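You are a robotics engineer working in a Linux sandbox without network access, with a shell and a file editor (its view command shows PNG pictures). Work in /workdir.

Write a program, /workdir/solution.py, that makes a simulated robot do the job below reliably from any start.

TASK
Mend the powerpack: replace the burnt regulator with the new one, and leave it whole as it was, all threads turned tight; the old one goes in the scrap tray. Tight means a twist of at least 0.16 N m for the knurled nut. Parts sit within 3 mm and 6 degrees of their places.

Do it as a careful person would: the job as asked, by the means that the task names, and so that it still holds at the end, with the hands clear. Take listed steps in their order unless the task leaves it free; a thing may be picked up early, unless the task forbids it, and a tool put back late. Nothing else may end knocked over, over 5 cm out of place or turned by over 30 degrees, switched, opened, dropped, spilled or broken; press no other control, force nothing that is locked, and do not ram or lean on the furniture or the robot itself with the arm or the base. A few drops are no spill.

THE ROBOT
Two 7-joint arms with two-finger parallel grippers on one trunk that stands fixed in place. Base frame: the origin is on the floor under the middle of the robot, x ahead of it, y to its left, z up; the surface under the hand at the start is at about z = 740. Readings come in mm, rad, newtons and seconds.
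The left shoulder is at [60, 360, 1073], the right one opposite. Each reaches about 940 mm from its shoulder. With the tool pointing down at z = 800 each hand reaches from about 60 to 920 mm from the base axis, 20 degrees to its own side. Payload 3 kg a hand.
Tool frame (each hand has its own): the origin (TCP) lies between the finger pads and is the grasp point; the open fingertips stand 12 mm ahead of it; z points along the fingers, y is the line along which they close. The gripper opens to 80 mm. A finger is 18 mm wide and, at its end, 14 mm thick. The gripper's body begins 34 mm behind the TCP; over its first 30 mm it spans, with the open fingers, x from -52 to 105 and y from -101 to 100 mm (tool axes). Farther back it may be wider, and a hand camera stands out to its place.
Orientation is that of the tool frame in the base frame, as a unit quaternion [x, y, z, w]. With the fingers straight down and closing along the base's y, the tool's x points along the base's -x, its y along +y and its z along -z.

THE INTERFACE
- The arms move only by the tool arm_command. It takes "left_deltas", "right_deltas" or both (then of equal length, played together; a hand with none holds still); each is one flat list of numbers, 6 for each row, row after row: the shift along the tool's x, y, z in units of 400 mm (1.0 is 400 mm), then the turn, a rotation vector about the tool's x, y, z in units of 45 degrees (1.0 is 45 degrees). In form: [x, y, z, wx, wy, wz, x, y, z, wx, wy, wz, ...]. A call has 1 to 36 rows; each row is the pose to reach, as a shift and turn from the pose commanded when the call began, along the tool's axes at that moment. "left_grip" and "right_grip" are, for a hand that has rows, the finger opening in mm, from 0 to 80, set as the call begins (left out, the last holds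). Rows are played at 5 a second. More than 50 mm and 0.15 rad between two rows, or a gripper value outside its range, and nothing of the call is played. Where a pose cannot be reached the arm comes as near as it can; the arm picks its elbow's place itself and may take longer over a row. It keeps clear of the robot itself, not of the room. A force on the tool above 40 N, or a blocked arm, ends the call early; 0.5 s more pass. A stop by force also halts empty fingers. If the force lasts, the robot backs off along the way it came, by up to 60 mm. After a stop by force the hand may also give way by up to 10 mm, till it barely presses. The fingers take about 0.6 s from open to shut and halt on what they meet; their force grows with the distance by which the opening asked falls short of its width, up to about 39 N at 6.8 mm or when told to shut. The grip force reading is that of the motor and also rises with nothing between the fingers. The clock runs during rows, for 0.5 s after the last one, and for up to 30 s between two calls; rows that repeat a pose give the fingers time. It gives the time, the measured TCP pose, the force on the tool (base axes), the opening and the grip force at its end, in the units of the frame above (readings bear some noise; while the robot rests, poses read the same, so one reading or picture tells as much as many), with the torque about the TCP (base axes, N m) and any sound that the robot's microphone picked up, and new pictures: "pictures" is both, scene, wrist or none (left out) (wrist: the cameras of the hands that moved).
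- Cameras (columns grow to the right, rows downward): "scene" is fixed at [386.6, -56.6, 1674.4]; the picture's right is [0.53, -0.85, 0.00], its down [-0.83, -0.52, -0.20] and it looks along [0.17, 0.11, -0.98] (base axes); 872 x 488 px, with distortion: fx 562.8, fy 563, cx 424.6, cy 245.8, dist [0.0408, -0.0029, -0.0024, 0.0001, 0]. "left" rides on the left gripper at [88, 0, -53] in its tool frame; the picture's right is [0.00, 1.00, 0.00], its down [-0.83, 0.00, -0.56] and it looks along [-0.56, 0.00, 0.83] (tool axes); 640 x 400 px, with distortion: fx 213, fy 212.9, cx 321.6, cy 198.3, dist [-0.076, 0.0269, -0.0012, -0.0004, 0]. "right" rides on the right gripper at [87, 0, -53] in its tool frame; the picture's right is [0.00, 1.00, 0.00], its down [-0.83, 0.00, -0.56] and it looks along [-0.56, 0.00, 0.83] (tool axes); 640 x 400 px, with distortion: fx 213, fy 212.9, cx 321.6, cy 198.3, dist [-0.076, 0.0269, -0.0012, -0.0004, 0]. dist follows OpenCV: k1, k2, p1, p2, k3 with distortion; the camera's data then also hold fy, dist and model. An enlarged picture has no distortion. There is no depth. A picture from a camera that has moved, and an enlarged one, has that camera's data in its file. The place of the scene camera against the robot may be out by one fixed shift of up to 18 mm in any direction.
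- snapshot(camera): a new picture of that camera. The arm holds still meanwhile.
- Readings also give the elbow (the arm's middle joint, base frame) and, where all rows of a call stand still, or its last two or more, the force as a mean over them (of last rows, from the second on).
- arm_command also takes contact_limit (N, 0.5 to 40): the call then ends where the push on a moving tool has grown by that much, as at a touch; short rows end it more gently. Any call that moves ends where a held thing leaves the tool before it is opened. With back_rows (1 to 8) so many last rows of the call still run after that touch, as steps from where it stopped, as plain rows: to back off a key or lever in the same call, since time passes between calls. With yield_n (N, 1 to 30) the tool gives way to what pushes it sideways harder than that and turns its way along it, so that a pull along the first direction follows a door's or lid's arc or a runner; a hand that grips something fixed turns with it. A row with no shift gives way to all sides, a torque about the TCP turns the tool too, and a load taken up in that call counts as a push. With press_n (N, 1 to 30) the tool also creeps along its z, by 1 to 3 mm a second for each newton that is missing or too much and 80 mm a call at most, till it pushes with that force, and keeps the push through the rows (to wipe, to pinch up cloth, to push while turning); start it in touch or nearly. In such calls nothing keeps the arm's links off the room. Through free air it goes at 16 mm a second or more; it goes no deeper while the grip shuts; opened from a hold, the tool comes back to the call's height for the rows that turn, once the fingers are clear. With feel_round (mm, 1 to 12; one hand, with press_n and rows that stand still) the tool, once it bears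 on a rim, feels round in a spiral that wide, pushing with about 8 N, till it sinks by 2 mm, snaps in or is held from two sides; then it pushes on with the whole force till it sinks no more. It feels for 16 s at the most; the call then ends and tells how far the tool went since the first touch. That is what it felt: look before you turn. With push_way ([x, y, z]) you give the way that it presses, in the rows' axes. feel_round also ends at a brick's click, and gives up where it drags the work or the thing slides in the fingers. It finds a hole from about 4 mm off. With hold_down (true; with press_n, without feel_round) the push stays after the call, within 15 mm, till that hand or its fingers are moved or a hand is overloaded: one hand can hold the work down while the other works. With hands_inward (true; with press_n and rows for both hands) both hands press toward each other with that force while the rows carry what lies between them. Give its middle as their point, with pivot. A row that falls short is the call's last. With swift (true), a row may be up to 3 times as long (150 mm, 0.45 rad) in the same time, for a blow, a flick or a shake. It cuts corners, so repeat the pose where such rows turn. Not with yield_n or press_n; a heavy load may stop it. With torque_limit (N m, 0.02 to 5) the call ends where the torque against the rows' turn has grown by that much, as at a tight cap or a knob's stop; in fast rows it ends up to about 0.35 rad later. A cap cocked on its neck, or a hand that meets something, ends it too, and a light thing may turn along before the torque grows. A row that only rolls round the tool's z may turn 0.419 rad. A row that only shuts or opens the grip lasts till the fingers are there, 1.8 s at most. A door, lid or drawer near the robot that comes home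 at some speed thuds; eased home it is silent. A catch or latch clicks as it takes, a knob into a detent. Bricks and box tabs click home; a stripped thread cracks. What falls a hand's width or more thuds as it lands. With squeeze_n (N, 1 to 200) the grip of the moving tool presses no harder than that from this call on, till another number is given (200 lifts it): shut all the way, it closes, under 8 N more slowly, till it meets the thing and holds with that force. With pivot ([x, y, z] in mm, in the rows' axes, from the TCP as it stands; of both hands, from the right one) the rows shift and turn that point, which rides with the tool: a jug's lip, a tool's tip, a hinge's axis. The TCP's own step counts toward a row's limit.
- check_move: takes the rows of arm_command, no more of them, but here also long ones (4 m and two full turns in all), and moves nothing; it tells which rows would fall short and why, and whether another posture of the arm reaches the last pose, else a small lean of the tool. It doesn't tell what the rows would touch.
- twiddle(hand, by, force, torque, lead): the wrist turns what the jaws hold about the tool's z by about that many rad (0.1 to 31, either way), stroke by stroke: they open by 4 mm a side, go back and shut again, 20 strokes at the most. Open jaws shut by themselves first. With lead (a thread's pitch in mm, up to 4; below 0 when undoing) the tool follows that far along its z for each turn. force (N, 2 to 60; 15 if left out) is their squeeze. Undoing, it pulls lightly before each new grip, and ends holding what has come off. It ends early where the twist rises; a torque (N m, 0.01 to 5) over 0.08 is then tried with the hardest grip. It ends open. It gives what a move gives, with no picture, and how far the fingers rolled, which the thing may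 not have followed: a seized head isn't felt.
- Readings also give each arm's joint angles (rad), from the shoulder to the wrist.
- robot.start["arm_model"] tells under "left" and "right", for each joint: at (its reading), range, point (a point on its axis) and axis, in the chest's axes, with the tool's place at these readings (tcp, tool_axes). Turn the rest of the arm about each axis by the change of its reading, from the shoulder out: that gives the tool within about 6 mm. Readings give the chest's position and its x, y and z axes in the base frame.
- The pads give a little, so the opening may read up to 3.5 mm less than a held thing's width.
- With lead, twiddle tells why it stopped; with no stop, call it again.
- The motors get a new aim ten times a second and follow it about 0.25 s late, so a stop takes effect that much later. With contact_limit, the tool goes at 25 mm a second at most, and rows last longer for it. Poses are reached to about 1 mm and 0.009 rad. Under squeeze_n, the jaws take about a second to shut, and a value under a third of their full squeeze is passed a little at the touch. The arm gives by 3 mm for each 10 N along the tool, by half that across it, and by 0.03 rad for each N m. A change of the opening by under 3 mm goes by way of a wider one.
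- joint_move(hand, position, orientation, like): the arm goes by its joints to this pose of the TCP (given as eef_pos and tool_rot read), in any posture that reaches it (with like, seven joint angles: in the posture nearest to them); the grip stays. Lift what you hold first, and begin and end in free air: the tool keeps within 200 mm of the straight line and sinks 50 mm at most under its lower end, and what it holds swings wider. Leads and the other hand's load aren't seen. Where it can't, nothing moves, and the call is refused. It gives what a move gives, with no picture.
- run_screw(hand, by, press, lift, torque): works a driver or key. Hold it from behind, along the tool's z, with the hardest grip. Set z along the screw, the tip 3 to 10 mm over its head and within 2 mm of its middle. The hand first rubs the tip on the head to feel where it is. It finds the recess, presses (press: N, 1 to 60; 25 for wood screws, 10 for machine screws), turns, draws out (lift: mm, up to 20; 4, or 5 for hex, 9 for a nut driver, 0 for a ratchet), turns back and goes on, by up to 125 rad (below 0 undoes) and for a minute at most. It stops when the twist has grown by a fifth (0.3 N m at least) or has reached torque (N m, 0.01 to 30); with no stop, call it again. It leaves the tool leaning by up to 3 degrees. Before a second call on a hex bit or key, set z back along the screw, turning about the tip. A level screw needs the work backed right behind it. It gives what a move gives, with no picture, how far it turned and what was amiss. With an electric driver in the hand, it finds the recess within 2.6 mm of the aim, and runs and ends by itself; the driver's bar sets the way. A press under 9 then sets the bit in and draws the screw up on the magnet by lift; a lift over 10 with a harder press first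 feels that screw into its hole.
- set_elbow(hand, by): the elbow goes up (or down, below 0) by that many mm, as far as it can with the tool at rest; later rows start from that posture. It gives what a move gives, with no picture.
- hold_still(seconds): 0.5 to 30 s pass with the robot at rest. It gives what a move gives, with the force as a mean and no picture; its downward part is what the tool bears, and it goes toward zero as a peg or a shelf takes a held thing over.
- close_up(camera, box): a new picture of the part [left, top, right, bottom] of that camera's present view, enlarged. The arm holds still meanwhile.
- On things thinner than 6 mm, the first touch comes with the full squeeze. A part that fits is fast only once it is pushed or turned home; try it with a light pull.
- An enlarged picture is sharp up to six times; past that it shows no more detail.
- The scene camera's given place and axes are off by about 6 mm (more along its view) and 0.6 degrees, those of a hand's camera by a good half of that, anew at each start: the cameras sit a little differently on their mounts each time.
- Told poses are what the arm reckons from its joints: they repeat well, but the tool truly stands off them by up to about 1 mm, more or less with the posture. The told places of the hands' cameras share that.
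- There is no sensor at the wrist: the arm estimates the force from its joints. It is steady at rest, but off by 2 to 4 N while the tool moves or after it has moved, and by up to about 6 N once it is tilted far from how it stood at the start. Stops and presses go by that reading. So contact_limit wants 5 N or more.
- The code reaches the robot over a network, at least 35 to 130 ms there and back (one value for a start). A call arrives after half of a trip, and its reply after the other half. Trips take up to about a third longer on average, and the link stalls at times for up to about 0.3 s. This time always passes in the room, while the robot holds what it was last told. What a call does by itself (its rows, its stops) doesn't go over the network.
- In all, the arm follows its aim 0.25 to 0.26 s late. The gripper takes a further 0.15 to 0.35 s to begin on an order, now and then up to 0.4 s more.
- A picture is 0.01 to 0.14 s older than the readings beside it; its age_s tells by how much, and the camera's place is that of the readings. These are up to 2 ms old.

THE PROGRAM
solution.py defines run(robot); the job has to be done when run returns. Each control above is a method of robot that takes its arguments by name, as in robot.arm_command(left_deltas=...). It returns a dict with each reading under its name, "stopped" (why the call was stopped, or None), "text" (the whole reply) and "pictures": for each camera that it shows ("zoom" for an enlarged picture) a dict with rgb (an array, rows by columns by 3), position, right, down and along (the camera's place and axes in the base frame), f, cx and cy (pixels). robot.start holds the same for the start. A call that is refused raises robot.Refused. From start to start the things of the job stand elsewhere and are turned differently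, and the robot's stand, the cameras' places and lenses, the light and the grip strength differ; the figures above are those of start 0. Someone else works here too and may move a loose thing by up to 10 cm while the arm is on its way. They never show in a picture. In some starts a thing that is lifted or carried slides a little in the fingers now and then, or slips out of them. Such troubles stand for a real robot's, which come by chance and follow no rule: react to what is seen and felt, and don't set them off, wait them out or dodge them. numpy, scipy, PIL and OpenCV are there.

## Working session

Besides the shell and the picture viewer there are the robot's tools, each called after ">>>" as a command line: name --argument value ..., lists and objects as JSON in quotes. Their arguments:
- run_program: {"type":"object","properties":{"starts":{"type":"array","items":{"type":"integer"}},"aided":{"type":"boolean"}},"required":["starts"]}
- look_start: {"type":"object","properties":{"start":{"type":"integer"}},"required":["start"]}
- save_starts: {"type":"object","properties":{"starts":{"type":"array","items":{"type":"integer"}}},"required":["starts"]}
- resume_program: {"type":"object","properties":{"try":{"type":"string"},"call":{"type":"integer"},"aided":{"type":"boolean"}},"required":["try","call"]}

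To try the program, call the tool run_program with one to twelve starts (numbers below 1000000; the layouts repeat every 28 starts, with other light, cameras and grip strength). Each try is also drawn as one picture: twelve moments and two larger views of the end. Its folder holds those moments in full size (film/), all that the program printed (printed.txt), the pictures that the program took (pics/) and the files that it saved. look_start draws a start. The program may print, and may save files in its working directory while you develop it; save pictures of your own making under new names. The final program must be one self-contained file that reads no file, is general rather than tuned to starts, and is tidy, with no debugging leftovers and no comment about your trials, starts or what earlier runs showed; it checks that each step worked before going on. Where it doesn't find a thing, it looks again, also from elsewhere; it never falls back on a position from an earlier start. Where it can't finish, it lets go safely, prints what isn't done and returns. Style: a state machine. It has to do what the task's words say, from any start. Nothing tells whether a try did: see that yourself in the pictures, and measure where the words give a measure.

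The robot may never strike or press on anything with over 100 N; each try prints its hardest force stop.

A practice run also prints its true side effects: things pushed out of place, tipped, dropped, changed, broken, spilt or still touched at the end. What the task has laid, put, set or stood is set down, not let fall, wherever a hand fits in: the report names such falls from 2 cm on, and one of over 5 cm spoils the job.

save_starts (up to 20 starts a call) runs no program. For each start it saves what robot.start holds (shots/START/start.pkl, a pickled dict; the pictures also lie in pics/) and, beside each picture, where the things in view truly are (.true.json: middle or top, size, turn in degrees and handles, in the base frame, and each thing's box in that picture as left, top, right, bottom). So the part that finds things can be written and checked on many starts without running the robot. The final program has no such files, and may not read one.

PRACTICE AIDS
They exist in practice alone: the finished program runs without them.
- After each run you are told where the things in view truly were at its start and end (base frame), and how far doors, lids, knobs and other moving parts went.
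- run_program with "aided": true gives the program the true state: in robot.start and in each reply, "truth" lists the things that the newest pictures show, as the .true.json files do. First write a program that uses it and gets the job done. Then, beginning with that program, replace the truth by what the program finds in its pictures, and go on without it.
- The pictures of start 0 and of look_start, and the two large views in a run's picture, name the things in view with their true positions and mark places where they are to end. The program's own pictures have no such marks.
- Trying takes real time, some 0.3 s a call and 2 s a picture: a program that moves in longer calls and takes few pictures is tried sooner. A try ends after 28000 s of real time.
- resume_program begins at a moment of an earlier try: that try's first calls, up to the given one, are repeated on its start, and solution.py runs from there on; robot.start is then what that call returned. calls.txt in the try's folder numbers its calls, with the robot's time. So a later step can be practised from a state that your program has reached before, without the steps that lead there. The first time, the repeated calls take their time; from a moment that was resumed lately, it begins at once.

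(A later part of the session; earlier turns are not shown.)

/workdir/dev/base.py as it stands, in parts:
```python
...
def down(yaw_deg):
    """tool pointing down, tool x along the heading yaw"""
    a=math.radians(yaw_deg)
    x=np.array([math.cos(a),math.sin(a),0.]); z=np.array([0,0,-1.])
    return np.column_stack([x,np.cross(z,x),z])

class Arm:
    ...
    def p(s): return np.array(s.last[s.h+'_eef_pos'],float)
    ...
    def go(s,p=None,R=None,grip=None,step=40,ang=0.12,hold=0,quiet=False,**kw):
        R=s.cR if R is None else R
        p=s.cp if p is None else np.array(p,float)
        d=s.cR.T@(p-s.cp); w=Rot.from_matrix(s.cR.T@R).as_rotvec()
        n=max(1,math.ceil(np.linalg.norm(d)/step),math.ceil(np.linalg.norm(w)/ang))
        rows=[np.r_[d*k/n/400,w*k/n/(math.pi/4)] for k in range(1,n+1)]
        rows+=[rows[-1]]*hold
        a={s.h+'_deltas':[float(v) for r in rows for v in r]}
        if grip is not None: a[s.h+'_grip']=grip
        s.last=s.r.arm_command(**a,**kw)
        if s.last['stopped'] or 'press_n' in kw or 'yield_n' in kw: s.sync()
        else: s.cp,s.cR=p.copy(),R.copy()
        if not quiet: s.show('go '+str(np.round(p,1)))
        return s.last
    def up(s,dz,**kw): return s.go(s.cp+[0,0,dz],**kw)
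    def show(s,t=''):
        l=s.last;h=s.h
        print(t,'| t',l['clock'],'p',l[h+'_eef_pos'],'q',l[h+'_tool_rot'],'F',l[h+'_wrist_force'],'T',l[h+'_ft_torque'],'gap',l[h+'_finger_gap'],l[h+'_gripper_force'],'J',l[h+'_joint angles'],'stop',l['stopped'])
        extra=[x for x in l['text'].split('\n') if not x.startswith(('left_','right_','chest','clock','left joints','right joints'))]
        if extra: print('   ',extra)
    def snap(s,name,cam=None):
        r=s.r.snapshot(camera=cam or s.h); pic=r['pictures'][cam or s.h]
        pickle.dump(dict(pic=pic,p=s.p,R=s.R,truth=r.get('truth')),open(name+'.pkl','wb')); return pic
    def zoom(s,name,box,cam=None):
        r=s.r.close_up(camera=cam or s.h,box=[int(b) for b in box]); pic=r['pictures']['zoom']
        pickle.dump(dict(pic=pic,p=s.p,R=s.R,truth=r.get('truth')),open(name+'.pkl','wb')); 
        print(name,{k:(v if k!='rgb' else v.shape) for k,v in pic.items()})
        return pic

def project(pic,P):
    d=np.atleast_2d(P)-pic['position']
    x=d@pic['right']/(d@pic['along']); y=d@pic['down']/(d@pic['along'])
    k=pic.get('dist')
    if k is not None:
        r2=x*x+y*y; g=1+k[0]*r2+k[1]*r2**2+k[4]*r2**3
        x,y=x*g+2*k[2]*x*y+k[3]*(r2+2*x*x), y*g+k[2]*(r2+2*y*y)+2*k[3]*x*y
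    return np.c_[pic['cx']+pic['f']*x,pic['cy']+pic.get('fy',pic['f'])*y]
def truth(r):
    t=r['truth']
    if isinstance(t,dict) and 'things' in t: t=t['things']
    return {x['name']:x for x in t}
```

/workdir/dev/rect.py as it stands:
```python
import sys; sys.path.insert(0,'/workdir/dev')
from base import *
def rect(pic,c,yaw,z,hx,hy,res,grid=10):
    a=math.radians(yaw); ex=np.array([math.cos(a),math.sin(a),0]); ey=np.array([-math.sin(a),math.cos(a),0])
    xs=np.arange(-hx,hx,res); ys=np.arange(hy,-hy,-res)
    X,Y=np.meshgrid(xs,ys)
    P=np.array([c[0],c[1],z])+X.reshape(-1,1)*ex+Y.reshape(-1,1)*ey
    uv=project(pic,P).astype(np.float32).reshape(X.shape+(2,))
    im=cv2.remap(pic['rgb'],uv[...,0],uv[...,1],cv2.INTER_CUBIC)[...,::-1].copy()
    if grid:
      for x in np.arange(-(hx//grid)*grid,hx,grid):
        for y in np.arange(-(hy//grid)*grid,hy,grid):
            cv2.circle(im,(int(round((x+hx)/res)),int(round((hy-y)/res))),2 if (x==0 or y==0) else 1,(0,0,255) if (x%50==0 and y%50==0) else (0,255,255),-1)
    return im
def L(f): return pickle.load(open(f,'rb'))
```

>>> run_program --starts '[1]' --aided true

```text
start 1: the program ran to its end; ended at 117 s after 81 calls; force stops 1, the hardest at 40 N; side effects: none; picture: runs/010_start1/film.png
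truly, at the start (base frame, mm): powerpack base middle [638.0, -39.0, 776.0], turned -177.0 degrees; new regulator middle [394.0, 18.0, 748.0], turned -143.0 degrees; powerpack cover middle [638.0, -39.0, 785.0], turned -177.0 degrees; knurled nut middle [652.0, -38.0, 812.0], turned -177.0 degrees; scrap top [503.0, 105.0, 744.0], turned -131.0 degrees; scrap tray middle [503.0, 105.0, 752.0], turned -131.0 degrees
truly, at the end (base frame, mm): powerpack base middle [638.0, -39.0, 776.0], turned -177.0 degrees; new regulator middle [394.0, 18.0, 748.0], turned -143.0 degrees; powerpack cover middle [638.0, -39.0, 785.0], turned -177.0 degrees; knurled nut middle [652.0, -38.0, 812.0], turned -177.0 degrees; scrap top [503.0, 105.0, 744.0], turned -131.0 degrees; scrap tray middle [503.0, 105.0, 752.0], turned -131.0 degrees
  0.  -0.2] [-0.17, -0.17, -0.04] [-0.056, 1.457, 1.529, 1.396, -1.452, 1.55, -1.546] None ['stops so far: 1, the hardest at 40 N']
go [495.  -70.7 900. ] | t 107.0 p [494.3, -71.1, 900.2] q [0.383, 0.924, 0.001, 0.0] F [1.5, -2.1, -0.9] T [0.15, -0.02, -0.03] gap 40.1 0.1 J [-0.363, 1.365, 1.522, 1.876, -1.389, 1.464, 0.712] stop None
    ['stops so far: 1, the hardest at 40 N']
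left hand would fall short: row 1 (row 1: the arm would meet the other arm; short by 296.0 mm and 0.0 rad; no clear posture reaches the last pose from here)
[-0.663, 1.365, 1.822, 1.876, -1.689, 1.464, 0.712]
jm | t 107.9 p [494.8, -70.6, 900.5] q [0.383, 0.924, 0.001, 0.0] F [0.6, -1.8, -0.5] T [0.11, -0.05, 0.0] gap 40.1 0.0 J [-0.365, 1.391, 1.538, 1.874, -1.41, 1.489, 0.714] stop None
    ['stops so far: 1, the hardest at 40 N']
[-0.063, 1.365, 1.222, 1.876, -1.089, 1.464, 0.712]
jm | t 109.2 p [495.5, -71.1, 899.7] q [0.384, 0.924, 0.002, -0.001] F [-1.1, -1.5, 0.0] T [0.03, -0.22, -0.1] gap 40.1 0.0 J [-0.326, 1.101, 1.354, 1.885, -1.168, 1.246, 0.654] stop None
    ['stops so far: 1, the hardest at 40 N']
[-0.363, 1.365, 1.522, 1.876, -1.389, 1.464, 0.712]
jm | t 110.5 p [495.1, -70.9, 900.6] q [0.384, 0.924, 0.0, 0.0] F [-0.2, -0.8, -0.4] T [0.02, -0.15, -0.06] gap 40.1 0.0 J [-0.365, 1.401, 1.543, 1.873, -1.417, 1.496, 0.714] stop None
    ['stops so far: 1, the hardest at 40 N']
elb | t 111.9 p [495.1, -71.0, 899.8] q [0.384, 0.924, 0.0, -0.001] F [-0.2, -1.2, -0.1] T [-0.03, -0.02, -0.02] gap 40.1 0.1 J [-0.295, 0.986, 1.274, 1.899, -1.063, 1.15, 0.616] stop None
    ['stops so far: 1, the hardest at 40 N']
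go [900. 250. 950.] | t 115.4 p [847.9, 209.5, 944.3] q [0.382, 0.924, 0.002, 0.001] F [1.1, -0.2, -0.1] T [-0.11, 0.11, 0.03] gap 40.1 0.2 J [-0.021, 1.337, 1.005, 0.417, -0.967, 1.571, -0.456] stop None
    ['left hand out of reach, approached as far as the arm can: row 12 (row 12: the arm is stretched; short by 27.0 mm and 0.0 rad)', 'stops so far: 1, the hardest at 40 N']
go [900. 250. 950.] | t 116.4 p [847.9, 209.2, 944.4] q [0.382, 0.924, 0.002, 0.001] F [0.5, -0.4, 0.0] T [-0.2, 0.08, -0.03] gap 40.1 0.1 J [-0.031, 1.33, 1.005, 0.438, -0.963, 1.564, -0.449] stop None
    ['stops so far: 1, the hardest at 40 N']
go [847.9 209.2 954.4] | t 117.2 p [847.2, 209.3, 953.6] q [0.382, 0.924, 0.002, 0.001] F [-0.8, -0.6, 0.1] T [-0.06, -0.16, 0.0] gap 40.1 0.2 J [-0.045, 1.304, 0.997, 0.469, -0.948, 1.567, -0.44] stop None
    ['stops so far: 1, the hardest at 40 N']
```

```bash
cd /workdir; head -20 runs/010_start1/printed.txt | cut -c1-260; python3 - <<'EOF'
import sys; sys.path.insert(0,'dev')
from rect import *
for f in ['runs/009_start1/a.pkl','runs/010_start1/a.pkl']:
    pic=L(f)['pic']
    im=rect(pic,[600/2**.5+450/2**.5,-600/2**.5+450/2**.5],45,740,300,50,0.5)
    hsv=cv2.cvtColor(cv2.GaussianBlur(im,(0,0),1),cv2.COLOR_BGR2HSV)
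    m=((hsv[...,0]>45)&(hsv[...,0]<95)&(hsv[...,1]>45)&(hsv[...,2]>20))
    print([ (np.nonzero(m[:,c])[0].max()*0.5-50+600) if m[:,c].any() else None for c in range(0,1200,100)])
EOF
```

```text
go [523.3 -99.  900. ] | t 3.1 p [523.5, -99.2, 900.0] q [0.383, 0.924, 0.002, -0.001] F [-0.3, 0.2, 0.4] T [-0.16, -0.01, -0.13] gap 40.1 0.0 J [0.293, 0.59, 0.55, 1.789, -0.391, 0.876, 0.236] stop None
0 d 505.4 [ 0.1 -0.2  0.5] [-0.08, 0.0, -0.1] [-0.051, 1.449, 1.518, 1.388, -1.443, 1.543, 0.548] None []
15 d 506.1 [0.2 0.6 0.2] [-0.21, 0.06, -0.04] [-0.049, 1.457, 1.527, 1.382, -1.452, 1.552, 0.806] None []
30 d 506.9 [-0.1  0.   0.5] [-0.12, -0.05, -0.02] [-0.051, 1.454, 1.522, 1.384, -1.445, 1.543, 1.063] None []
45 d 505.4 [-0.6 -0.8  0.8] [-0.04, 0.03, -0.02] [-0.051, 1.428, 1.497, 1.389, -1.415, 1.524, 1.332] None []
60 d 504.3 [ 0.4  0.  -0.1] [-0.16, 0.01, -0.02] [-0.054, 1.421, 1.491, 1.395, -1.408, 1.517, 1.592] None []
75 d 499.6 [ 0.6 -0.3  0.3] [-0.01, -0.01, -0.12] [-0.07, 1.422, 1.496, 1.419, -1.41, 1.522, 1.861] stopped in row 12 (left hand): the force on the tool passed its limit at 40 N (t ['stops so far: 1, the hardest at 40 N']
90 d 484.7 [-0.6 -0.3 -0.4] [-0.07, -0.11, -0.04] [-0.035, 1.072, 1.152, 1.525, -1.019, 1.229, 2.073] None ['stops so far: 1, the hardest at 40 N']
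120 d 450.4 [-0.1 -0.5 -0.5] [-0.15, 0.04, -0.12] [0.161, 0.682, 0.719, 1.735, -0.539, 0.934, 2.068] None ['stops so far: 1, the hardest at 40 N']
150 d 450.4 [-0.1 -0.3 -0.2] [-0.1, 0.01, -0.09] [0.162, 0.682, 0.719, 1.733, -0.539, 0.934, 2.07] None ['stops so far: 1, the hardest at 40 N']
180 d 450.6 [ 0.3 -0.3  0.5] [-0.05, 0.02, 0.03] [0.164, 0.684, 0.717, 1.735, -0.541, 0.932, 2.07] None ['stops so far: 1, the hardest at 40 N']
-15 d 504.8 [1.1 0.8 0. ] [-0.17, 0.22, -0.05] [-0.052, 1.471, 1.543, 1.391, -1.471, 1.562, 0.291] None ['stops so far: 1, the hardest at 40 N']
-30 d 505.7 [ 0.  -0.4  0.6] [-0.01, 0.05, -0.02] [-0.052, 1.452, 1.524, 1.388, -1.447, 1.546, 0.019] None ['stops so far: 1, the hardest at 40 N']
-45 d 506.0 [-0.4 -1.4  0.6] [-0.02, -0.07, -0.03] [-0.049, 1.443, 1.513, 1.382, -1.433, 1.541, -0.241] None ['stops so far: 1, the hardest at 40 N']
-60 d 505.1 [-0.6  1.5 -0.5] [-0.32, 0.03, -0.1] [-0.052, 1.457, 1.529, 1.388, -1.45, 1.55, -0.501] stopped in row 16 (left hand): the force on the tool changed by as much as was a ['stops so far: 1, the hardest at 40 N']
-75 d 499.3 [-0.1  1.5  0.4] [-0.32, -0.03, -0.13] [-0.073, 1.449, 1.522, 1.421, -1.443, 1.541, -0.75] stopped in row 12 (left hand): the force on the tool changed by as much as was a ['stops so far: 1, the hardest at 40 N']
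-90 d 499.6 [-0.5  0.2  1.2] [-0.08, -0.01, -0.09] [-0.073, 1.447, 1.522, 1.421, -1.44, 1.541, -1.014] stopped in row 12 (left hand): the force on the tool changed by as much as was a ['stops so far: 1, the hardest at 40 N']
-120 d 503.8 [-1.1  0.  -0.2] [-0.17, -0.17, -0.04] [-0.056, 1.457, 1.529, 1.396, -1.452, 1.55, -1.546] None ['stops so far: 1, the hardest at 40 N']
go [495.  -70.7 900. ] | t 107.0 p [494.3, -71.1, 900.2] q [0.383, 0.924, 0.001, 0.0] F [1.5, -2.1, -0.9] T [0.15, -0.02, -0.03] gap 40.1 0.1 J [-0.363, 1.365, 1.522, 1.876, -1.389, 1.464, 0.712] stop None
    ['stops so far: 1, the hardest at 40 N']
[None, np.float64(591.5), np.float64(592.5), np.float64(592.0), None, None, np.float64(592.5), np.float64(615.5), np.float64(592.5), np.float64(594.0), np.float64(594.0), np.float64(594.0)]
[None, np.float64(592.5), np.float64(593.5), np.float64(596.0), np.float64(596.0), np.float64(595.0), np.float64(595.5), None, None, None, np.float64(595.0), np.float64(594.0)]
```

```bash
cd /workdir; python3 - <<'EOF'
s=open('dev/base.py').read()
s=s.replace("    def up(s,dz,**kw)","""    def fine(s,p,R=None,tol=0.25):
        R=s.cR if R is None else R
        s.go(p,R,quiet=True)
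        for _ in range(3):
            e=np.array(p)-s.p; w=Rot.from_matrix(R@s.R.T)
            if np.linalg.norm(e)<tol and w.magnitude()<0.004: break
            s.go(s.cp+e,w.as_matrix()@s.cR,quiet=True); print('   fine',np.round(e,2),round(w.magnitude(),4),'->',np.round(np.array(p)-s.p,2))
    def up(s,dz,**kw)""")
s=s.replace("if s.last['stopped'] or","if s.last['stopped'] or 'out of reach' in s.last['text'] or")
s=s.replace("""'J',l[h+'_joint angles'],'stop',l['stopped'])""","""'stop',(l['stopped'] or '')[:70])""").replace("'left joints','right joints')","'left joints','right joints','stopped in')")
open('dev/base.py','w').write(s)
EOF
cat dev/base.py > solution.py; cat >> solution.py <<'EOF'

def run(robot):
    a=Arm(robot,'left')
    c=np.array([637.4,-39,0]); ya=183; ex=np.array([math.cos(math.radians(ya)),math.sin(math.radians(ya)),0]); ey=np.cross([0,0,1],ex)
    v=c+45.5*ex
    def T(n): print(truth(robot.snapshot(camera='left')).get(n))
    def look(name,P,w=80):
        pic=a.snap(name); u,vv=project(pic,P)[0]
        a.zoom(name+'z',[u-w,max(0,vv-w*.6),u+w,vv+w*.6])
    a.go([394,18,860],down(217),grip=56)
    a.go([394,18,790]); a.fine([394,18,758],down(217))
    a.go(grip=0,squeeze_n=25,hold=3)
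    a.up(90); a.zoom('az',[200,170,440,340])
    a.go(v+[0,0,850],down(ya)); look('b',v+[0,0,770])
    a.fine(v+[0,0,810],down(ya)); T('new regulator')
    a.go(v+[0,0,775],contact_limit=6,step=2); T('new regulator')
    a.go(grip=50); a.up(40); look('c',v+[0,0,775]); a.up(40)
    a.go([620,140,850],down(225),grip=56)
    a.go([620,140,790]); a.fine([620,140,760],down(225))
    a.go(grip=0,squeeze_n=25,hold=3)
    a.up(90); a.go(v+[0,0,850],down(ya)); look('d',v+[0,0,770])
    a.fine(v+[0,0,812],down(ya)); T('heat sink')
    a.go(v+[0,0,790],contact_limit=6,step=2); T('heat sink')
    a.go(grip=54); a.up(40); look('e',v+[0,0,785]); a.up(60)
    a.go([720.5,190.5,900],down(225),grip=60)
    a.go([720.5,190.5,830]); a.fine([720.5,190.5,806.3],down(225))
    a.go(grip=0,squeeze_n=200,hold=3)
    a.up(100); a.go(v+0.5*ex+[0,0,905],down(ya)); a.snap('f')
    a.fine(v+0.5*ex+[0,0,885],down(ya)); T('powerpack cover')
    a.go(v+0.5*ex+[0,0,835],contact_limit=6,step=5); T('powerpack cover')
    a.go(v+0.5*ex+[0,0,812],contact_limit=6,step=2); T('powerpack cover')
    a.go(grip=56); a.up(60); a.snap('g')
    a.go([739,121,860],down(135),grip=40)
    a.go([739,121,790]); a.fine([739.3,120.6,754],down(135))
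    a.go(grip=0,squeeze_n=25,hold=3)
    a.up(100); N=c-14*ex
    a.go(N+[0,0,850],down(200)); a.fine(N+[0,0,832],down(200)); T('knurled nut')
    a.go(N+[0,0,820],contact_limit=6,step=1); T('knurled nut')
EOF
```

```text
(no output)
```

>>> resume_program --try "runs/008_start1" --call 211 --aided true

```text
start 1: the program ran to its end; ended at 385 s after 85 calls; force stops 1, the hardest at 40 N; side effects: ps nut is still touched; picture: runs/011_start1/film.png
truly, at the start (base frame, mm): powerpack base middle [638.0, -39.0, 776.0], turned -177.0 degrees; new regulator middle [394.0, 18.0, 748.0], turned -143.0 degrees; powerpack cover middle [638.0, -39.0, 785.0], turned -177.0 degrees; knurled nut middle [652.0, -38.0, 812.0], turned -177.0 degrees; scrap top [503.0, 105.0, 744.0], turned -131.0 degrees; scrap tray middle [503.0, 105.0, 752.0], turned -131.0 degrees
truly, at the end (base frame, mm): powerpack base middle [637.0, -39.0, 776.0], turned -177.0 degrees; heat sink middle [591.0, -41.0, 788.0], turned -177.0 degrees; powerpack cover middle [637.0, -39.0, 785.0], turned -177.0 degrees; knurled nut middle [651.0, -38.0, 818.0], turned -175.0 degrees; burnt regulator middle [503.0, 107.0, 752.0], turned -131.0 degrees; scrap top [503.0, 105.0, 744.0], turned -131.0 degrees; scrap tray middle [503.0, 105.0, 752.0], turned -131.0 degrees
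opped in row 12 (left hand): the force on the tool changed by as muc
    ['stops so far: 1, the hardest at 40 N']
{'name': 'powerpack cover', 'centre': [637.0, -39.0, 785.0], 'size': [164.0, 88.0, 66.0], 'yaw': -177.0, 'tilt': 0, 'foot_top_z': [752.0, 818.0]}
go [591.3 -41.6 818.5] | t 365.7 p [591.3, -41.6, 818.4] q [-0.029, 1.0, -0.001, 0.0] F [0.6, -0.7, 1.3] T [-0.18, 0.02, 0.02] gap 56.4 0.1 stop 
    ['stops so far: 1, the hardest at 40 N']
go [591.3 -41.6 878.5] | t 366.7 p [591.2, -41.4, 878.3] q [-0.029, 1.0, 0.0, 0.001] F [0.7, 0.7, -2.0] T [-0.25, 0.03, -0.08] gap 56.4 0.2 stop 
    ['stops so far: 1, the hardest at 40 N']
go [739. 121. 860.] | t 369.1 p [739.5, 120.0, 859.9] q [0.385, 0.923, -0.001, -0.001] F [-0.1, -0.2, 0.2] T [-0.12, -0.03, -0.04] gap 40.6 0.1 stop 
    ['stops so far: 1, the hardest at 40 N']
go [739. 121. 790.] | t 370.1 p [739.2, 120.5, 790.0] q [0.384, 0.923, 0.0, -0.001] F [-0.5, -0.3, 0.4] T [-0.11, -0.13, -0.05] gap 40.6 0.2 stop 
    ['stops so far: 1, the hardest at 40 N']
   fine [ 0.3  0.7 -0.1] 0.0051 -> [ 0.  -0.7  0.7]
   fine [ 0.  -0.7  0.7] 0.0042 -> [-0.5 -0.2  0. ]
   fine [-0.5 -0.2  0. ] 0.0081 -> [-0.2  0.6 -0.3]
go [739.1 120.4 754.6] | t 375.7 p [739.4, 119.9, 754.2] q [0.384, 0.923, 0.003, -0.001] F [0.0, -0.1, 0.2] T [-0.18, -0.02, 0.0] gap 22.8 21.9 stop 
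    ['stops so far: 1, the hardest at 40 N']
go [739.1 120.4 854.6] | t 376.9 p [739.1, 120.8, 854.1] q [0.384, 0.923, 0.004, -0.001] F [-0.2, -1.2, -1.4] T [-0.01, -0.08, -0.03] gap 22.8 21.9 stop 
    ['stops so far: 1, the hardest at 40 N']
go [651.4 -38.3 850. ] | t 379.6 p [651.3, -38.9, 850.3] q [-0.169, 0.986, 0.001, -0.001] F [0.9, -0.5, 0.2] T [-0.01, 0.11, -0.04] gap 22.8 21.4 stop 
    ['stops so far: 1, the hardest at 40 N']
   fine [ 0.18  0.63 -0.2 ] 0.0006 -> [-0.42 -0.27  0.6 ]
   fine [-0.42 -0.27  0.6 ] 0.0029 -> [-0.32 -0.37 -0.3 ]
   fine [-0.32 -0.37 -0.3 ] 0.0029 -> [ 0.48  0.63 -0.4 ]
{'name': 'knurled nut', 'centre': [650.0, -39.0, 822.0], 'size': [24.0, 24.0, 15.0], 'yaw': -175.0, 'tilt': 1, 'foot_top_z': [815.0, 830.0]}
go [651.4 -38.3 820. ] | t 384.6 p [651.1, -38.5, 828.4] q [-0.174, 0.985, 0.001, -0.001] F [0.6, 0.9, -0.9] T [-0.14, -0.06, -0.03] gap 22.8 21.5 stop stopped in row 5 (left hand): the force on the tool changed by as much
    ['stops so far: 1, the hardest at 40 N']
{'name': 'knurled nut', 'centre': [651.0, -38.0, 818.0], 'size': [24.0, 24.0, 15.0], 'yaw': -175.0, 'tilt': 0, 'foot_top_z': [811.0, 826.0]}
```

```bash
cd /workdir; grep -v "stops so far" runs/011_start1/printed.txt | grep -E "^(go|\{| )" | cut -c1-200 | head -56; tail -1 runs/011_start1/calls.txt
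```

```text
go [394.  18. 860.] | t 300.9 p [394.6, 18.6, 861.0] q [-0.317, 0.948, 0.001, -0.001] F [1.7, 0.7, 0.8] T [-0.21, 0.03, -0.06] gap 55.4 0.0 stop 
go [394.  18. 790.] | t 302.0 p [393.5, 18.5, 790.7] q [-0.316, 0.949, 0.003, -0.002] F [0.3, -0.4, 0.6] T [-0.06, 0.05, 0.05] gap 55.4 0.1 stop 
   fine [-0.2 -0.4 -0.9] 0.0053 -> [-0.4 -0.4  0. ]
   fine [-0.4 -0.4  0. ] 0.004 -> [ 1.2 -0.1  0.1]
   fine [ 1.2 -0.1  0.1] 0.0034 -> [-0.3 -0.3  0.4]
go [394.6  17.1 757.2] | t 307.8 p [394.3, 18.3, 757.6] q [-0.315, 0.949, 0.0, 0.0] F [0.5, 0.4, 0.0] T [-0.16, -0.05, 0.02] gap 33.4 22.4 stop 
go [394.6  17.1 847.2] | t 309.0 p [394.7, 18.6, 847.7] q [-0.315, 0.949, 0.0, 0.0] F [0.7, 0.3, -1.0] T [-0.3, -0.05, -0.16] gap 33.4 21.8 stop 
go [592.  -41.4 850. ] | t 310.9 p [592.7, -40.5, 850.3] q [-0.024, 1.0, 0.0, -0.003] F [-0.1, -0.2, -0.2] T [-0.25, -0.02, -0.09] gap 33.4 22.1 stop 
   fine [-0.24 -1.08  0.6 ] 0.0046 -> [ 0.46  0.02 -0.8 ]
   fine [ 0.46  0.02 -0.8 ] 0.0046 -> [-0.34  0.72 -0.4 ]
   fine [-0.34  0.72 -0.4 ] 0.0099 -> [-0.04 -0.88  0.3 ]
{'name': 'new regulator', 'centre': [592.0, -41.0, 800.0], 'size': [52.0, 34.0, 16.0], 'yaw': -177.0, 'tilt': 0, 'foot_top_z': [792.0, 808.0]}
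go [592.  -41.4 775. ] | t 318.9 p [592.1, -41.3, 778.8] q [-0.024, 1.0, 0.0, 0.0] F [1.6, -0.7, 0.7] T [-0.22, 0.2, 0.02] gap 33.4 22.0 stop stopped in row 18 (left hand): the force on the tool chang
{'name': 'new regulator', 'centre': [592.0, -41.0, 769.0], 'size': [52.0, 34.0, 16.0], 'yaw': -177.0, 'tilt': 0, 'foot_top_z': [761.0, 777.0]}
go [592.1 -41.3 778.8] | t 320.1 p [592.1, -41.2, 778.8] q [-0.024, 1.0, 0.001, 0.0] F [1.5, -0.5, 0.7] T [-0.21, 0.16, 0.02] gap 50.4 0.0 stop 
go [592.1 -41.3 818.8] | t 321.2 p [591.9, -40.9, 819.0] q [-0.024, 1.0, 0.001, 0.0] F [0.7, -0.6, -1.4] T [-0.15, 0.01, -0.09] gap 50.4 0.0 stop 
go [592.1 -41.3 858.8] | t 322.4 p [591.6, -40.6, 858.8] q [-0.025, 1.0, 0.0, 0.0] F [-0.2, -0.8, -1.9] T [-0.22, -0.1, -0.14] gap 50.4 0.1 stop 
go [620. 140. 850.] | t 324.4 p [619.2, 140.8, 849.8] q [-0.384, 0.923, -0.004, -0.001] F [0.6, -2.2, 0.5] T [0.1, -0.02, -0.04] gap 56.4 0.0 stop 
go [620. 140. 790.] | t 325.4 p [619.9, 140.8, 790.4] q [-0.384, 0.924, 0.0, 0.001] F [1.0, 0.1, 0.5] T [-0.08, 0.13, 0.0] gap 56.4 0.0 stop 
   fine [ 0.2 -0.7 -0.5] 0.0031 -> [-0.2 -0.3  0. ]
   fine [-0.2 -0.3  0. ] 0.0031 -> [ 0.4  0.8 -0.1]
   fine [ 0.4  0.8 -0.1] 0.0031 -> [ 0.4 -0.5  0. ]
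go [620.4 139.8 759.4] | t 330.9 p [619.7, 140.7, 759.8] q [-0.38, 0.925, -0.003, 0.0] F [0.2, -0.4, 0.2] T [-0.16, -0.03, -0.14] gap 37.7 22.4 stop 
go [620.4 139.8 849.4] | t 332.1 p [619.4, 140.7, 849.1] q [-0.38, 0.925, -0.002, 0.0] F [0.7, -1.0, -0.8] T [-0.06, 0.0, -0.04] gap 37.7 21.9 stop 
go [592.  -41.4 850. ] | t 334.1 p [591.5, -40.8, 849.3] q [-0.027, 1.0, -0.001, 0.003] F [-0.1, 0.0, 0.4] T [-0.22, 0.0, -0.06] gap 37.7 21.8 stop 
   fine [ 0.16  0.42 -0.4 ] 0.0036 -> [-0.34 -0.78  0.3 ]
   fine [-0.34 -0.78  0.3 ] 0.0046 -> [ 0.36 -0.08  0.3 ]
   fine [ 0.36 -0.08  0.3 ] 0.0052 -> [ 0.46  0.02 -0.6 ]
{'name': 'heat sink', 'centre': [592.0, -41.0, 804.0], 'size': [52.0, 38.0, 22.0], 'yaw': -177.0, 'tilt': 0, 'foot_top_z': [792.0, 815.0]}
go [592.  -41.4 790. ] | t 340.3 p [591.5, -41.3, 797.0] q [-0.024, 1.0, -0.002, 0.003] F [0.1, -0.1, 1.9] T [-0.17, 0.03, 0.05] gap 37.7 22.1 stop stopped in row 10 (left hand): the force on the tool
{'name': 'heat sink', 'centre': [592.0, -41.0, 788.0], 'size': [52.0, 38.0, 22.0], 'yaw': -177.0, 'tilt': 0, 'foot_top_z': [777.0, 799.0]}
go [591.5 -41.3 797. ] | t 341.6 p [591.5, -41.3, 797.0] q [-0.024, 1.0, -0.002, 0.003] F [0.2, -0.2, 2.0] T [-0.12, 0.05, 0.07] gap 53.5 0.1 stop 
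go [591.5 -41.3 837. ] | t 342.4 p [591.3, -40.9, 836.8] q [-0.024, 1.0, -0.002, 0.003] F [0.4, -0.2, 0.0] T [-0.15, -0.03, -0.11] gap 53.5 0.1 stop 
go [591.5 -41.3 897. ] | t 343.6 p [591.9, -41.2, 897.4] q [-0.024, 1.0, -0.002, 0.003] F [-0.6, 0.5, -0.7] T [-0.18, -0.07, -0.02] gap 53.5 0.1 stop 
go [720.5 190.5 900. ] | t 345.7 p [720.0, 190.4, 899.8] q [-0.386, 0.923, -0.002, -0.002] F [-0.2, -0.9, -0.6] T [-0.12, 0.01, -0.13] gap 59.5 0.0 stop 
go [720.5 190.5 830. ] | t 346.7 p [720.6, 191.1, 830.0] q [-0.384, 0.923, -0.001, -0.002] F [0.1, -1.6, 1.6] T [-0.09, 0.03, -0.07] gap 59.5 0.0 stop 
   fine [ 1.  -0.9  0.6] 0.0068 -> [ 0.3 -0.4 -0.3]
   fine [ 0.3 -0.4 -0.3] 0.0086 -> [ 0.1  1.2 -0.2]
   fine [ 0.1  1.2 -0.2] 0.0107 -> [ 0.1 -0.5 -0.3]
go [720.9 191.3 805.8] | t 352.0 p [720.3, 190.9, 806.6] q [-0.384, 0.923, 0.0, 0.0] F [0.5, 1.0, -0.3] T [-0.26, 0.01, -0.08] gap 39.6 37.4 stop 
go [720.9 191.3 905.8] | t 353.2 p [720.1, 191.3, 906.0] q [-0.384, 0.923, 0.0, -0.001] F [-0.2, -0.2, -1.2] T [-0.19, -0.05, -0.06] gap 39.6 37.1 stop 
go [591.5 -41.4 905. ] | t 355.3 p [591.0, -41.7, 904.8] q [-0.028, 1.0, 0.002, 0.0] F [0.5, 0.1, -0.8] T [-0.09, 0.04, -0.02] gap 39.6 37.4 stop 
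   fine [ 0.26  0.99 -1.  ] 0.006 -> [-0.24 -0.31  1.1 ]
   fine [-0.24 -0.31  1.1 ] 0.0071 -> [-0.14 -0.51 -0.4 ]
   fine [-0.14 -0.51 -0.4 ] 0.0071 -> [0.86 0.49 0.1 ]
{'name': 'powerpack cover', 'centre': [637.0, -39.0, 851.0], 'size': [164.0, 88.0, 66.0], 'yaw': -177.0, 'tilt': 0, 'foot_top_z': [818.0, 885.0]}
go [591.5 -41.4 835. ] | t 361.3 p [591.1, -41.5, 835.2] q [-0.029, 1.0, -0.001, 0.001] F [0.0, -0.5, -0.7] T [-0.13, 0.01, 0.1] gap 39.6 37.3 stop 
{'name': 'powerpack cover', 'centre': [637.0, -39.0, 802.0], 'size': [164.0, 88.0, 66.0], 'yaw': -177.0, 'tilt': 0, 'foot_top_z': [769.0, 835.0]}
go [591.5 -41.4 812. ] | t 364.4 p [591.3, -41.6, 818.5] q [-0.029, 1.0, -0.001, 0.001] F [0.0, -0.8, 1.9] T [-0.08, 0.12, 0.05] gap 39.6 37.1 stop stopped in row 12 (left hand): the force on the tool
{'name': 'powerpack cover', 'centre': [637.0, -39.0, 785.0], 'size': [164.0, 88.0, 66.0], 'yaw': -177.0, 'tilt': 0, 'foot_top_z': [752.0, 818.0]}
go [591.3 -41.6 818.5] | t 365.7 p [591.3, -41.6, 818.4] q [-0.029, 1.0, -0.001, 0.0] F [0.6, -0.7, 1.3] T [-0.18, 0.02, 0.02] gap 56.4 0.1 stop 
go [591.3 -41.6 878.5] | t 366.7 p [591.2, -41.4, 878.3] q [-0.029, 1.0, 0.0, 0.001] F [0.7, 0.7, -2.0] T [-0.25, 0.03, -0.08] gap 56.4 0.2 stop 
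go [739. 121. 860.] | t 369.1 p [739.5, 120.0, 859.9] q [0.385, 0.923, -0.001, -0.001] F [-0.1, -0.2, 0.2] T [-0.12, -0.03, -0.04] gap 40.6 0.1 stop 
go [739. 121. 790.] | t 370.1 p [739.2, 120.5, 790.0] q [0.384, 0.923, 0.0, -0.001] F [-0.5, -0.3, 0.4] T [-0.11, -0.13, -0.05] gap 40.6 0.2 stop 
   fine [ 0.3  0.7 -0.1] 0.0051 -> [ 0.  -0.7  0.7]
   fine [ 0.  -0.7  0.7] 0.0042 -> [-0.5 -0.2  0. ]
296 384.6 s snapshot
```

```bash
cd /workdir; grep -n -B2 -m1 "stops so far" runs/011_start1/printed.txt | cut -c1-220; cat dev/base.py > solution.py; cat >> solution.py <<'EOF'

def run(robot):
    a=Arm(robot,'left')
    N=np.array([651.4,-38.3,0])
    def T(): 
        t=truth(robot.snapshot(camera='left')); print('   nut',t['knurled nut']['foot_top_z'],t['knurled nut']['yaw'],t['knurled nut']['tilt'],'base',t['powerpack base']['centre'],t['powerpack base']['yaw'])
    a.cp[:2]=N[:2]
    z=a.p[2]
    a.go(press_n=4,hold=3); T()
    a.cp[:2]=N[:2]
    a.go(None,down(80),ang=0.15,press_n=4); T()
    z0=a.p[2]; a.up(2,hold=2); print('rise',a.p[2]-z0); a.up(-2); T()
    z=824.7
    for i in range(19):
        a.go(grip=33,quiet=True)
        a.go(N+[0,0,z],down(200),ang=0.4,quiet=True) if 0 else a.go(N+[0,0,z],down(200),ang=0.15,quiet=True)
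        a.go(grip=0,squeeze_n=25,quiet=True)
        z-=1/3
        r=a.go(N+[0,0,z],down(80),ang=0.15,torque_limit=0.15)
        T()
        if r['stopped']: print(r['text']); break
EOF
```

```text
44-   fine [ 0.1  1.2 -0.2] 0.0107 -> [ 0.1 -0.5 -0.3]
45-go [720.9 191.3 805.8] | t 352.0 p [720.3, 190.9, 806.6] q [-0.384, 0.923, 0.0, 0.0] F [0.5, 1.0, -0.3] T [-0.26, 0.01, -0.08] gap 39.6 37.4 stop 
46:    ['stops so far: 1, the hardest at 40 N']
```

>>> resume_program --try "runs/011_start1" --call 296 --aided true

```text
start 1: the program ran to its end; ended at 574 s after 97 calls; force stops 1, the hardest at 40 N; side effects: ps nut is still touched; picture: runs/012_start1/film.png
truly, at the start (base frame, mm): powerpack base middle [638.0, -39.0, 776.0], turned -177.0 degrees; new regulator middle [394.0, 18.0, 748.0], turned -143.0 degrees; powerpack cover middle [638.0, -39.0, 785.0], turned -177.0 degrees; knurled nut middle [652.0, -38.0, 812.0], turned -177.0 degrees; scrap top [503.0, 105.0, 744.0], turned -131.0 degrees; scrap tray middle [503.0, 105.0, 752.0], turned -131.0 degrees
truly, at the end (base frame, mm): powerpack base middle [637.0, -39.0, 776.0], turned -177.0 degrees; powerpack cover middle [637.0, -39.0, 785.0], turned -177.0 degrees; knurled nut middle [651.0, -38.0, 812.0], turned 169.0 degrees; burnt regulator middle [503.0, 107.0, 752.0], turned -131.0 degrees; scrap top [503.0, 105.0, 744.0], turned -131.0 degrees; scrap tray middle [503.0, 105.0, 752.0], turned -131.0 degrees
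 q [0.768, 0.641, 0.0, 0.0] F [-1.2, -3.3, 0.9] T [-0.11, 0.1, -0.02] gap 22.8 21.8 stop 
    ['stops so far: 1, the hardest at 40 N']
   nut [806.0, 821.0] -56.0 0 base [637.0, -39.0, 776.0] -177.0
go [651.4 -38.3 820. ] | t 534.2 p [651.1, -38.5, 819.8] q [0.767, 0.641, 0.0, 0.0] F [-0.2, -2.2, -0.6] T [-0.04, 0.05, 0.0] gap 22.8 21.7 stop 
    ['stops so far: 1, the hardest at 40 N']
   nut [806.0, 821.0] -176.0 0 base [637.0, -39.0, 776.0] -177.0
go [651.4 -38.3 819.7] | t 544.4 p [650.9, -38.4, 819.6] q [0.767, 0.641, 0.0, -0.001] F [-1.1, -2.3, 0.9] T [-0.13, -0.1, -0.1] gap 22.8 21.7 stop 
    ['stops so far: 1, the hardest at 40 N']
   nut [806.0, 821.0] 64.0 0 base [637.0, -39.0, 776.0] -177.0
go [651.4 -38.3 819.4] | t 554.9 p [650.9, -38.7, 819.2] q [0.767, 0.641, 0.0, -0.001] F [-2.9, -0.5, 1.3] T [-0.34, -0.18, -0.01] gap 22.8 21.7 stop 
    ['stops so far: 1, the hardest at 40 N']
   nut [805.0, 820.0] -56.0 0 base [637.0, -39.0, 776.0] -177.0
go [651.4 -38.3 819. ] | t 565.8 p [650.9, -38.9, 818.8] q [0.767, 0.642, -0.001, -0.001] F [-2.1, -1.2, 1.6] T [0.06, 0.08, -0.08] gap 22.8 21.4 stop 
    ['stops so far: 1, the hardest at 40 N']
   nut [805.0, 820.0] -176.0 0 base [637.0, -39.0, 776.0] -177.0
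go [651.4 -38.3 818.7] | t 574.1 p [651.7, -38.3, 818.9] q [-0.034, 0.999, 0.0, -0.001] F [1.6, -0.9, 0.5] T [-0.11, -0.16, -0.08] gap 22.8 22.2 stop stopped in row 3 (left hand): the torque grew by the amount asked; the
    ['stops so far: 1, the hardest at 40 N']
   nut [805.0, 820.0] 169.0 0 base [637.0, -39.0, 776.0] -177.0
clock: 574.1
left_eef_pos: [651.7, -38.3, 818.9]
left_tool_rot: [-0.034, 0.999, 0.0, -0.001]
left_wrist_force: [1.6, -0.9, 0.5]
left_ft_torque: [-0.11, -0.16, -0.08]
left_finger_gap: 22.8
left_gripper_force: 22.2
left_joint angles: [0.552, 0.826, 0.049, 1.496, -0.049, 0.824, 0.688]
left_elbow: [303.0, 204.8, 1227.1]
right_eef_pos: [429.9, -225.0, 1034.7]
right_tool_rot: [-0.001, 1.0, 0.0, 0.0]
right_wrist_force: [-1.0, -0.2, 0.1]
right_ft_torque: [0.17, -0.13, 0.08]
right_finger_gap: 79.9
right_gripper_force: 0.1
right_joint angles: [0.237, -0.429, 0.11, 2.609, 0.056, 0.962, 0.304]
right_elbow: [1.8, -364.9, 1394.1]
left joints allow a turn about the tool's z of: [4.712, -1.745]
chest position: [-0.1, -0.1, 1072.9]
chest axes: [[1.0, 0.0, 0.0], [0.0, 1.0, 0.0], [0.0, 0.0, 1.0]]
stops so far: 1, the hardest at 40 N
stopped in row 3 (left hand): the torque grew by the amount asked; the commanded pose is now the measured one
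```

```bash
cd /workdir; head -22 runs/012_start1/printed.txt | grep -v "stops so" | cut -c1-200; tail -1 runs/012_start1/calls.txt; cat dev/base.py > solution.py; cat >> solution.py <<'EOF'

def run(robot):
    a=Arm(robot,'left')
    N=np.array([651.4,-38.3,818.9])
    def yaw(): return math.degrees(math.atan2(a.R[1,0],a.R[0,0]))%360
    def T(r,tag): 
        t=truth(r); print(tag,'tool %.1f'%yaw(),'T',r['left_ft_torque'],'F',r['left_wrist_force'],'nut',t['knurled nut']['yaw'],'base',t['powerpack base']['centre'],t['powerpack base']['yaw'],r['stopped'],[x for x in r['text'].split('\n') if not x.startswith(('left','right','ch','cl','stop'))])
    y=yaw()
    for i in range(3): T(robot.hold_still(seconds=1),'hold')
    a.go(grip=0,squeeze_n=200,quiet=True)
    for i in range(14):
        y-=2
        T(a.go(N,down(y),hold=3,quiet=True),'cw %.1f'%y)
    for i in range(25):
        y+=2
        T(a.go(N,down(y),hold=3,quiet=True),'ccw %.1f'%y)
EOF
```

```text
go [651.4 -38.3 825.3] | t 387.0 p [651.1, -38.2, 825.3] q [-0.174, 0.985, 0.0, 0.0] F [-1.7, 1.6, 4.4] T [-0.18, -0.04, 0.03] gap 22.8 21.8 stop 
   nut [811.0, 826.0] -175.0 0 base [637.0, -39.0, 776.0] -177.0
go [651.4 -38.3 825.3] | t 390.6 p [650.8, -38.6, 825.0] q [0.767, 0.641, 0.001, 0.001] F [0.4, 0.9, 3.7] T [-0.25, 0.12, 0.02] gap 22.8 22.2 stop 
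   nut [811.0, 826.0] 65.0 0 base [637.0, -39.0, 776.0] -177.0
go [650.8 -38.6 827. ] | t 391.9 p [650.8, -38.6, 825.0] q [0.767, 0.642, 0.0, 0.0] F [1.6, 0.0, -1.4] T [-0.24, 0.1, 0.02] gap 22.8 21.9 stop 
rise 0.0
go [650.8 -38.6 825. ] | t 392.7 p [650.8, -38.6, 825.0] q [0.767, 0.642, 0.0, 0.001] F [0.0, 1.2, 2.9] T [-0.19, 0.13, 0.06] gap 22.8 21.8 stop 
   nut [811.0, 826.0] 65.0 0 base [637.0, -39.0, 776.0] -177.0
go [651.4 -38.3 824.4] | t 402.8 p [650.8, -38.5, 824.1] q [0.767, 0.641, -0.001, -0.001] F [-1.5, -2.5, 1.5] T [-0.11, -0.07, -0.05] gap 22.8 22.5 stop 
   nut [810.0, 825.0] -55.0 0 base [637.0, -39.0, 776.0] -177.0
go [651.4 -38.3 824. ] | t 412.7 p [650.9, -39.1, 824.0] q [0.767, 0.641, -0.001, 0.0] F [-1.5, -1.9, 0.9] T [-0.04, 0.06, 0.01] gap 22.8 22.2 stop 
   nut [810.0, 825.0] -175.0 0 base [637.0, -39.0, 776.0] -177.0
go [651.4 -38.3 823.7] | t 422.5 p [650.8, -38.6, 823.5] q [0.768, 0.641, 0.0, -0.001] F [-2.4, -2.6, -0.4] T [0.0, 0.01, 0.0] gap 22.8 22.1 stop 
   nut [810.0, 825.0] 64.0 0 base [637.0, -39.0, 776.0] -177.0
go [651.4 -38.3 823.4] | t 432.7 p [651.0, -38.4, 822.5] q [0.767, 0.642, -0.001, -0.001] F [-2.1, -1.7, 0.0] T [-0.15, -0.02, -0.03] gap 22.8 21.8 stop 
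393 574.2 s snapshot
```

>>> resume_program --try "runs/012_start1" --call 393 --aided true

```text
start 1: the program ran to its end; ended at 636 s after 43 calls; force stops 0; side effects: ps nut is still touched; picture: runs/013_start1/film.png
truly, at the start (base frame, mm): powerpack base middle [638.0, -39.0, 776.0], turned -177.0 degrees; new regulator middle [394.0, 18.0, 748.0], turned -143.0 degrees; powerpack cover middle [638.0, -39.0, 785.0], turned -177.0 degrees; knurled nut middle [652.0, -38.0, 812.0], turned -177.0 degrees; scrap top [503.0, 105.0, 744.0], turned -131.0 degrees; scrap tray middle [503.0, 105.0, 752.0], turned -131.0 degrees
truly, at the end (base frame, mm): powerpack base middle [637.0, -39.0, 776.0], turned -177.0 degrees; powerpack cover middle [637.0, -39.0, 785.0], turned -177.0 degrees; knurled nut middle [651.0, -38.0, 812.0], turned -171.0 degrees; burnt regulator middle [503.0, 107.0, 752.0], turned -131.0 degrees; scrap top [503.0, 105.0, 744.0], turned -131.0 degrees; scrap tray middle [503.0, 105.0, 752.0], turned -131.0 degrees
03, -0.1] F [1.1, 0.8, 1.0] nut 148.0 base [637.0, -39.0, 776.0] -177.0 None []
ccw 165.9 tool 165.6 T [-0.34, 0.04, -0.17] F [-0.5, 2.7, 2.9] nut 149.0 base [637.0, -39.0, 776.0] -177.0 None []
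ccw 167.9 tool 167.5 T [-0.03, -0.23, -0.11] F [-0.1, 1.2, 1.5] nut 150.0 base [637.0, -39.0, 776.0] -177.0 None []
ccw 169.9 tool 169.6 T [-0.08, -0.09, -0.24] F [2.0, -1.1, 0.9] nut 152.0 base [637.0, -39.0, 776.0] -177.0 None []
ccw 171.9 tool 171.7 T [0.07, -0.01, -0.33] F [0.8, -0.5, 0.7] nut 154.0 base [637.0, -39.0, 776.0] -177.0 None []
ccw 173.9 tool 173.9 T [-0.42, 0.02, -0.08] F [2.1, 0.3, 1.0] nut 156.0 base [637.0, -39.0, 776.0] -177.0 None []
ccw 175.9 tool 175.8 T [0.0, -0.05, -0.08] F [0.9, 0.3, 0.5] nut 158.0 base [637.0, -39.0, 776.0] -177.0 None []
ccw 177.9 tool 177.7 T [0.04, -0.04, -0.06] F [1.0, 0.8, 0.4] nut 160.0 base [637.0, -39.0, 776.0] -177.0 None []
ccw 179.9 tool 179.9 T [-0.25, -0.05, -0.09] F [-1.3, 2.8, 2.7] nut 162.0 base [637.0, -39.0, 776.0] -177.0 None []
ccw 181.9 tool 181.7 T [-0.2, -0.14, -0.06] F [-2.0, 2.0, 2.9] nut 164.0 base [637.0, -39.0, 776.0] -177.0 None []
ccw 183.9 tool 183.8 T [0.01, -0.05, -0.07] F [-0.3, -0.2, 0.9] nut 166.0 base [637.0, -39.0, 776.0] -177.0 None []
ccw 185.9 tool 185.7 T [-0.13, -0.24, -0.12] F [-0.8, -0.1, 0.6] nut 168.0 base [637.0, -39.0, 776.0] -177.0 None []
ccw 187.9 tool 187.9 T [-0.24, -0.09, -0.28] F [1.9, -1.3, 0.0] nut 170.0 base [637.0, -39.0, 776.0] -177.0 None []
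ccw 189.9 tool 190.0 T [0.04, 0.06, -0.07] F [1.3, -1.1, -0.1] nut 172.0 base [637.0, -39.0, 776.0] -177.0 None []
ccw 191.9 tool 191.9 T [-0.09, -0.1, -0.01] F [2.5, -1.8, 0.1] nut 174.0 base [637.0, -39.0, 776.0] -177.0 None []
ccw 193.9 tool 193.8 T [0.01, 0.0, -0.04] F [2.7, -2.0, 0.0] nut 176.0 base [637.0, -39.0, 776.0] -177.0 None []
ccw 195.9 tool 195.9 T [-0.02, -0.12, -0.12] F [-1.7, 1.7, 2.9] nut 178.0 base [637.0, -39.0, 776.0] -177.0 None []
ccw 197.9 tool 197.8 T [0.09, 0.11, -0.05] F [1.7, -0.2, 0.6] nut -180.0 base [637.0, -39.0, 776.0] -177.0 None []
ccw 199.9 tool 200.1 T [0.0, -0.06, -0.17] F [1.1, 0.4, 1.5] nut -177.0 base [637.0, -39.0, 776.0] -177.0 None []
ccw 201.9 tool 201.8 T [-0.09, -0.03, -0.08] F [2.4, -0.2, 1.0] nut -175.0 base [637.0, -39.0, 776.0] -177.0 None []
ccw 203.9 tool 203.9 T [-0.13, 0.02, -0.07] F [-0.7, 1.6, 3.4] nut -173.0 base [637.0, -39.0, 776.0] -177.0 None []
ccw 205.9 tool 206.1 T [-0.05, -0.06, -0.13] F [0.3, 0.0, 1.5] nut -171.0 base [637.0, -39.0, 776.0] -177.0 None []
```

```bash
cd /workdir; head -20 runs/013_start1/printed.txt | cut -c1-200
```

```text
hold tool 183.9 T [0.02, -0.16, 0.03] F [1.6, -1.9, 0.2] nut 169.0 base [637.0, -39.0, 776.0] -177.0 None []
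hold tool 183.9 T [-0.17, -0.15, 0.06] F [-1.1, 0.1, 1.2] nut 169.0 base [637.0, -39.0, 776.0] -177.0 None []
hold tool 183.9 T [0.08, 0.0, -0.02] F [-0.4, -0.5, 0.3] nut 169.0 base [637.0, -39.0, 776.0] -177.0 None []
cw 181.9 tool 182.1 T [0.03, -0.16, -0.01] F [1.9, -2.1, 0.1] nut 167.0 base [637.0, -39.0, 776.0] -177.0 None []
cw 179.9 tool 180.3 T [-0.2, -0.27, 0.09] F [-0.1, 0.2, -0.3] nut 166.0 base [637.0, -39.0, 776.0] -177.0 None []
cw 177.9 tool 178.2 T [-0.22, -0.21, 0.16] F [-0.2, -0.2, 0.2] nut 164.0 base [637.0, -39.0, 776.0] -177.0 None []
cw 175.9 tool 176.3 T [-0.28, -0.22, 0.12] F [0.8, -0.9, -0.1] nut 162.0 base [637.0, -39.0, 776.0] -177.0 None []
cw 173.9 tool 174.5 T [-0.4, -0.03, -0.04] F [0.4, 0.3, 0.2] nut 160.0 base [637.0, -39.0, 776.0] -177.0 None []
cw 171.9 tool 172.2 T [-0.19, -0.2, 0.28] F [-0.3, 1.1, 0.8] nut 159.0 base [637.0, -39.0, 776.0] -177.0 None []
cw 169.9 tool 170.1 T [-0.31, -0.19, 0.23] F [-0.4, 2.0, 1.1] nut 157.0 base [637.0, -39.0, 776.0] -177.0 None []
cw 167.9 tool 168.3 T [-0.34, -0.27, 0.22] F [-0.5, 1.6, 0.9] nut 155.0 base [637.0, -39.0, 776.0] -177.0 None []
cw 165.9 tool 166.4 T [-0.28, -0.19, 0.11] F [-0.4, 0.8, 1.2] nut 154.0 base [637.0, -39.0, 776.0] -177.0 None []
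cw 163.9 tool 164.3 T [0.03, -0.26, 0.24] F [0.1, -0.3, 0.9] nut 152.0 base [637.0, -39.0, 776.0] -177.0 None []
cw 161.9 tool 162.6 T [-0.12, -0.01, 0.15] F [-1.0, 0.5, 1.7] nut 151.0 base [637.0, -39.0, 776.0] -177.0 None []
cw 159.9 tool 160.4 T [-0.14, -0.21, 0.4] F [0.1, 1.1, 0.7] nut 149.0 base [637.0, -39.0, 776.0] -177.0 None []
cw 157.9 tool 158.6 T [-0.2, -0.24, 0.23] F [-0.9, 1.2, 1.1] nut 148.0 base [637.0, -39.0, 776.0] -177.0 None []
cw 155.9 tool 156.5 T [-0.06, -0.12, 0.19] F [1.1, -0.2, 0.5] nut 147.0 base [637.0, -39.0, 776.0] -177.0 None []
ccw 157.9 tool 158.0 T [-0.05, -0.27, 0.02] F [0.0, 0.7, 0.7] nut 147.0 base [637.0, -39.0, 776.0] -177.0 None []
ccw 159.9 tool 160.1 T [0.06, -0.31, 0.12] F [0.2, -0.1, 1.0] nut 147.0 base [637.0, -39.0, 776.0] -177.0 None []
ccw 161.9 tool 161.8 T [-0.3, 0.02, -0.11] F [1.2, 0.4, 0.7] nut 148.0 base [637.0, -39.0, 776.0] -177.0 None []
```

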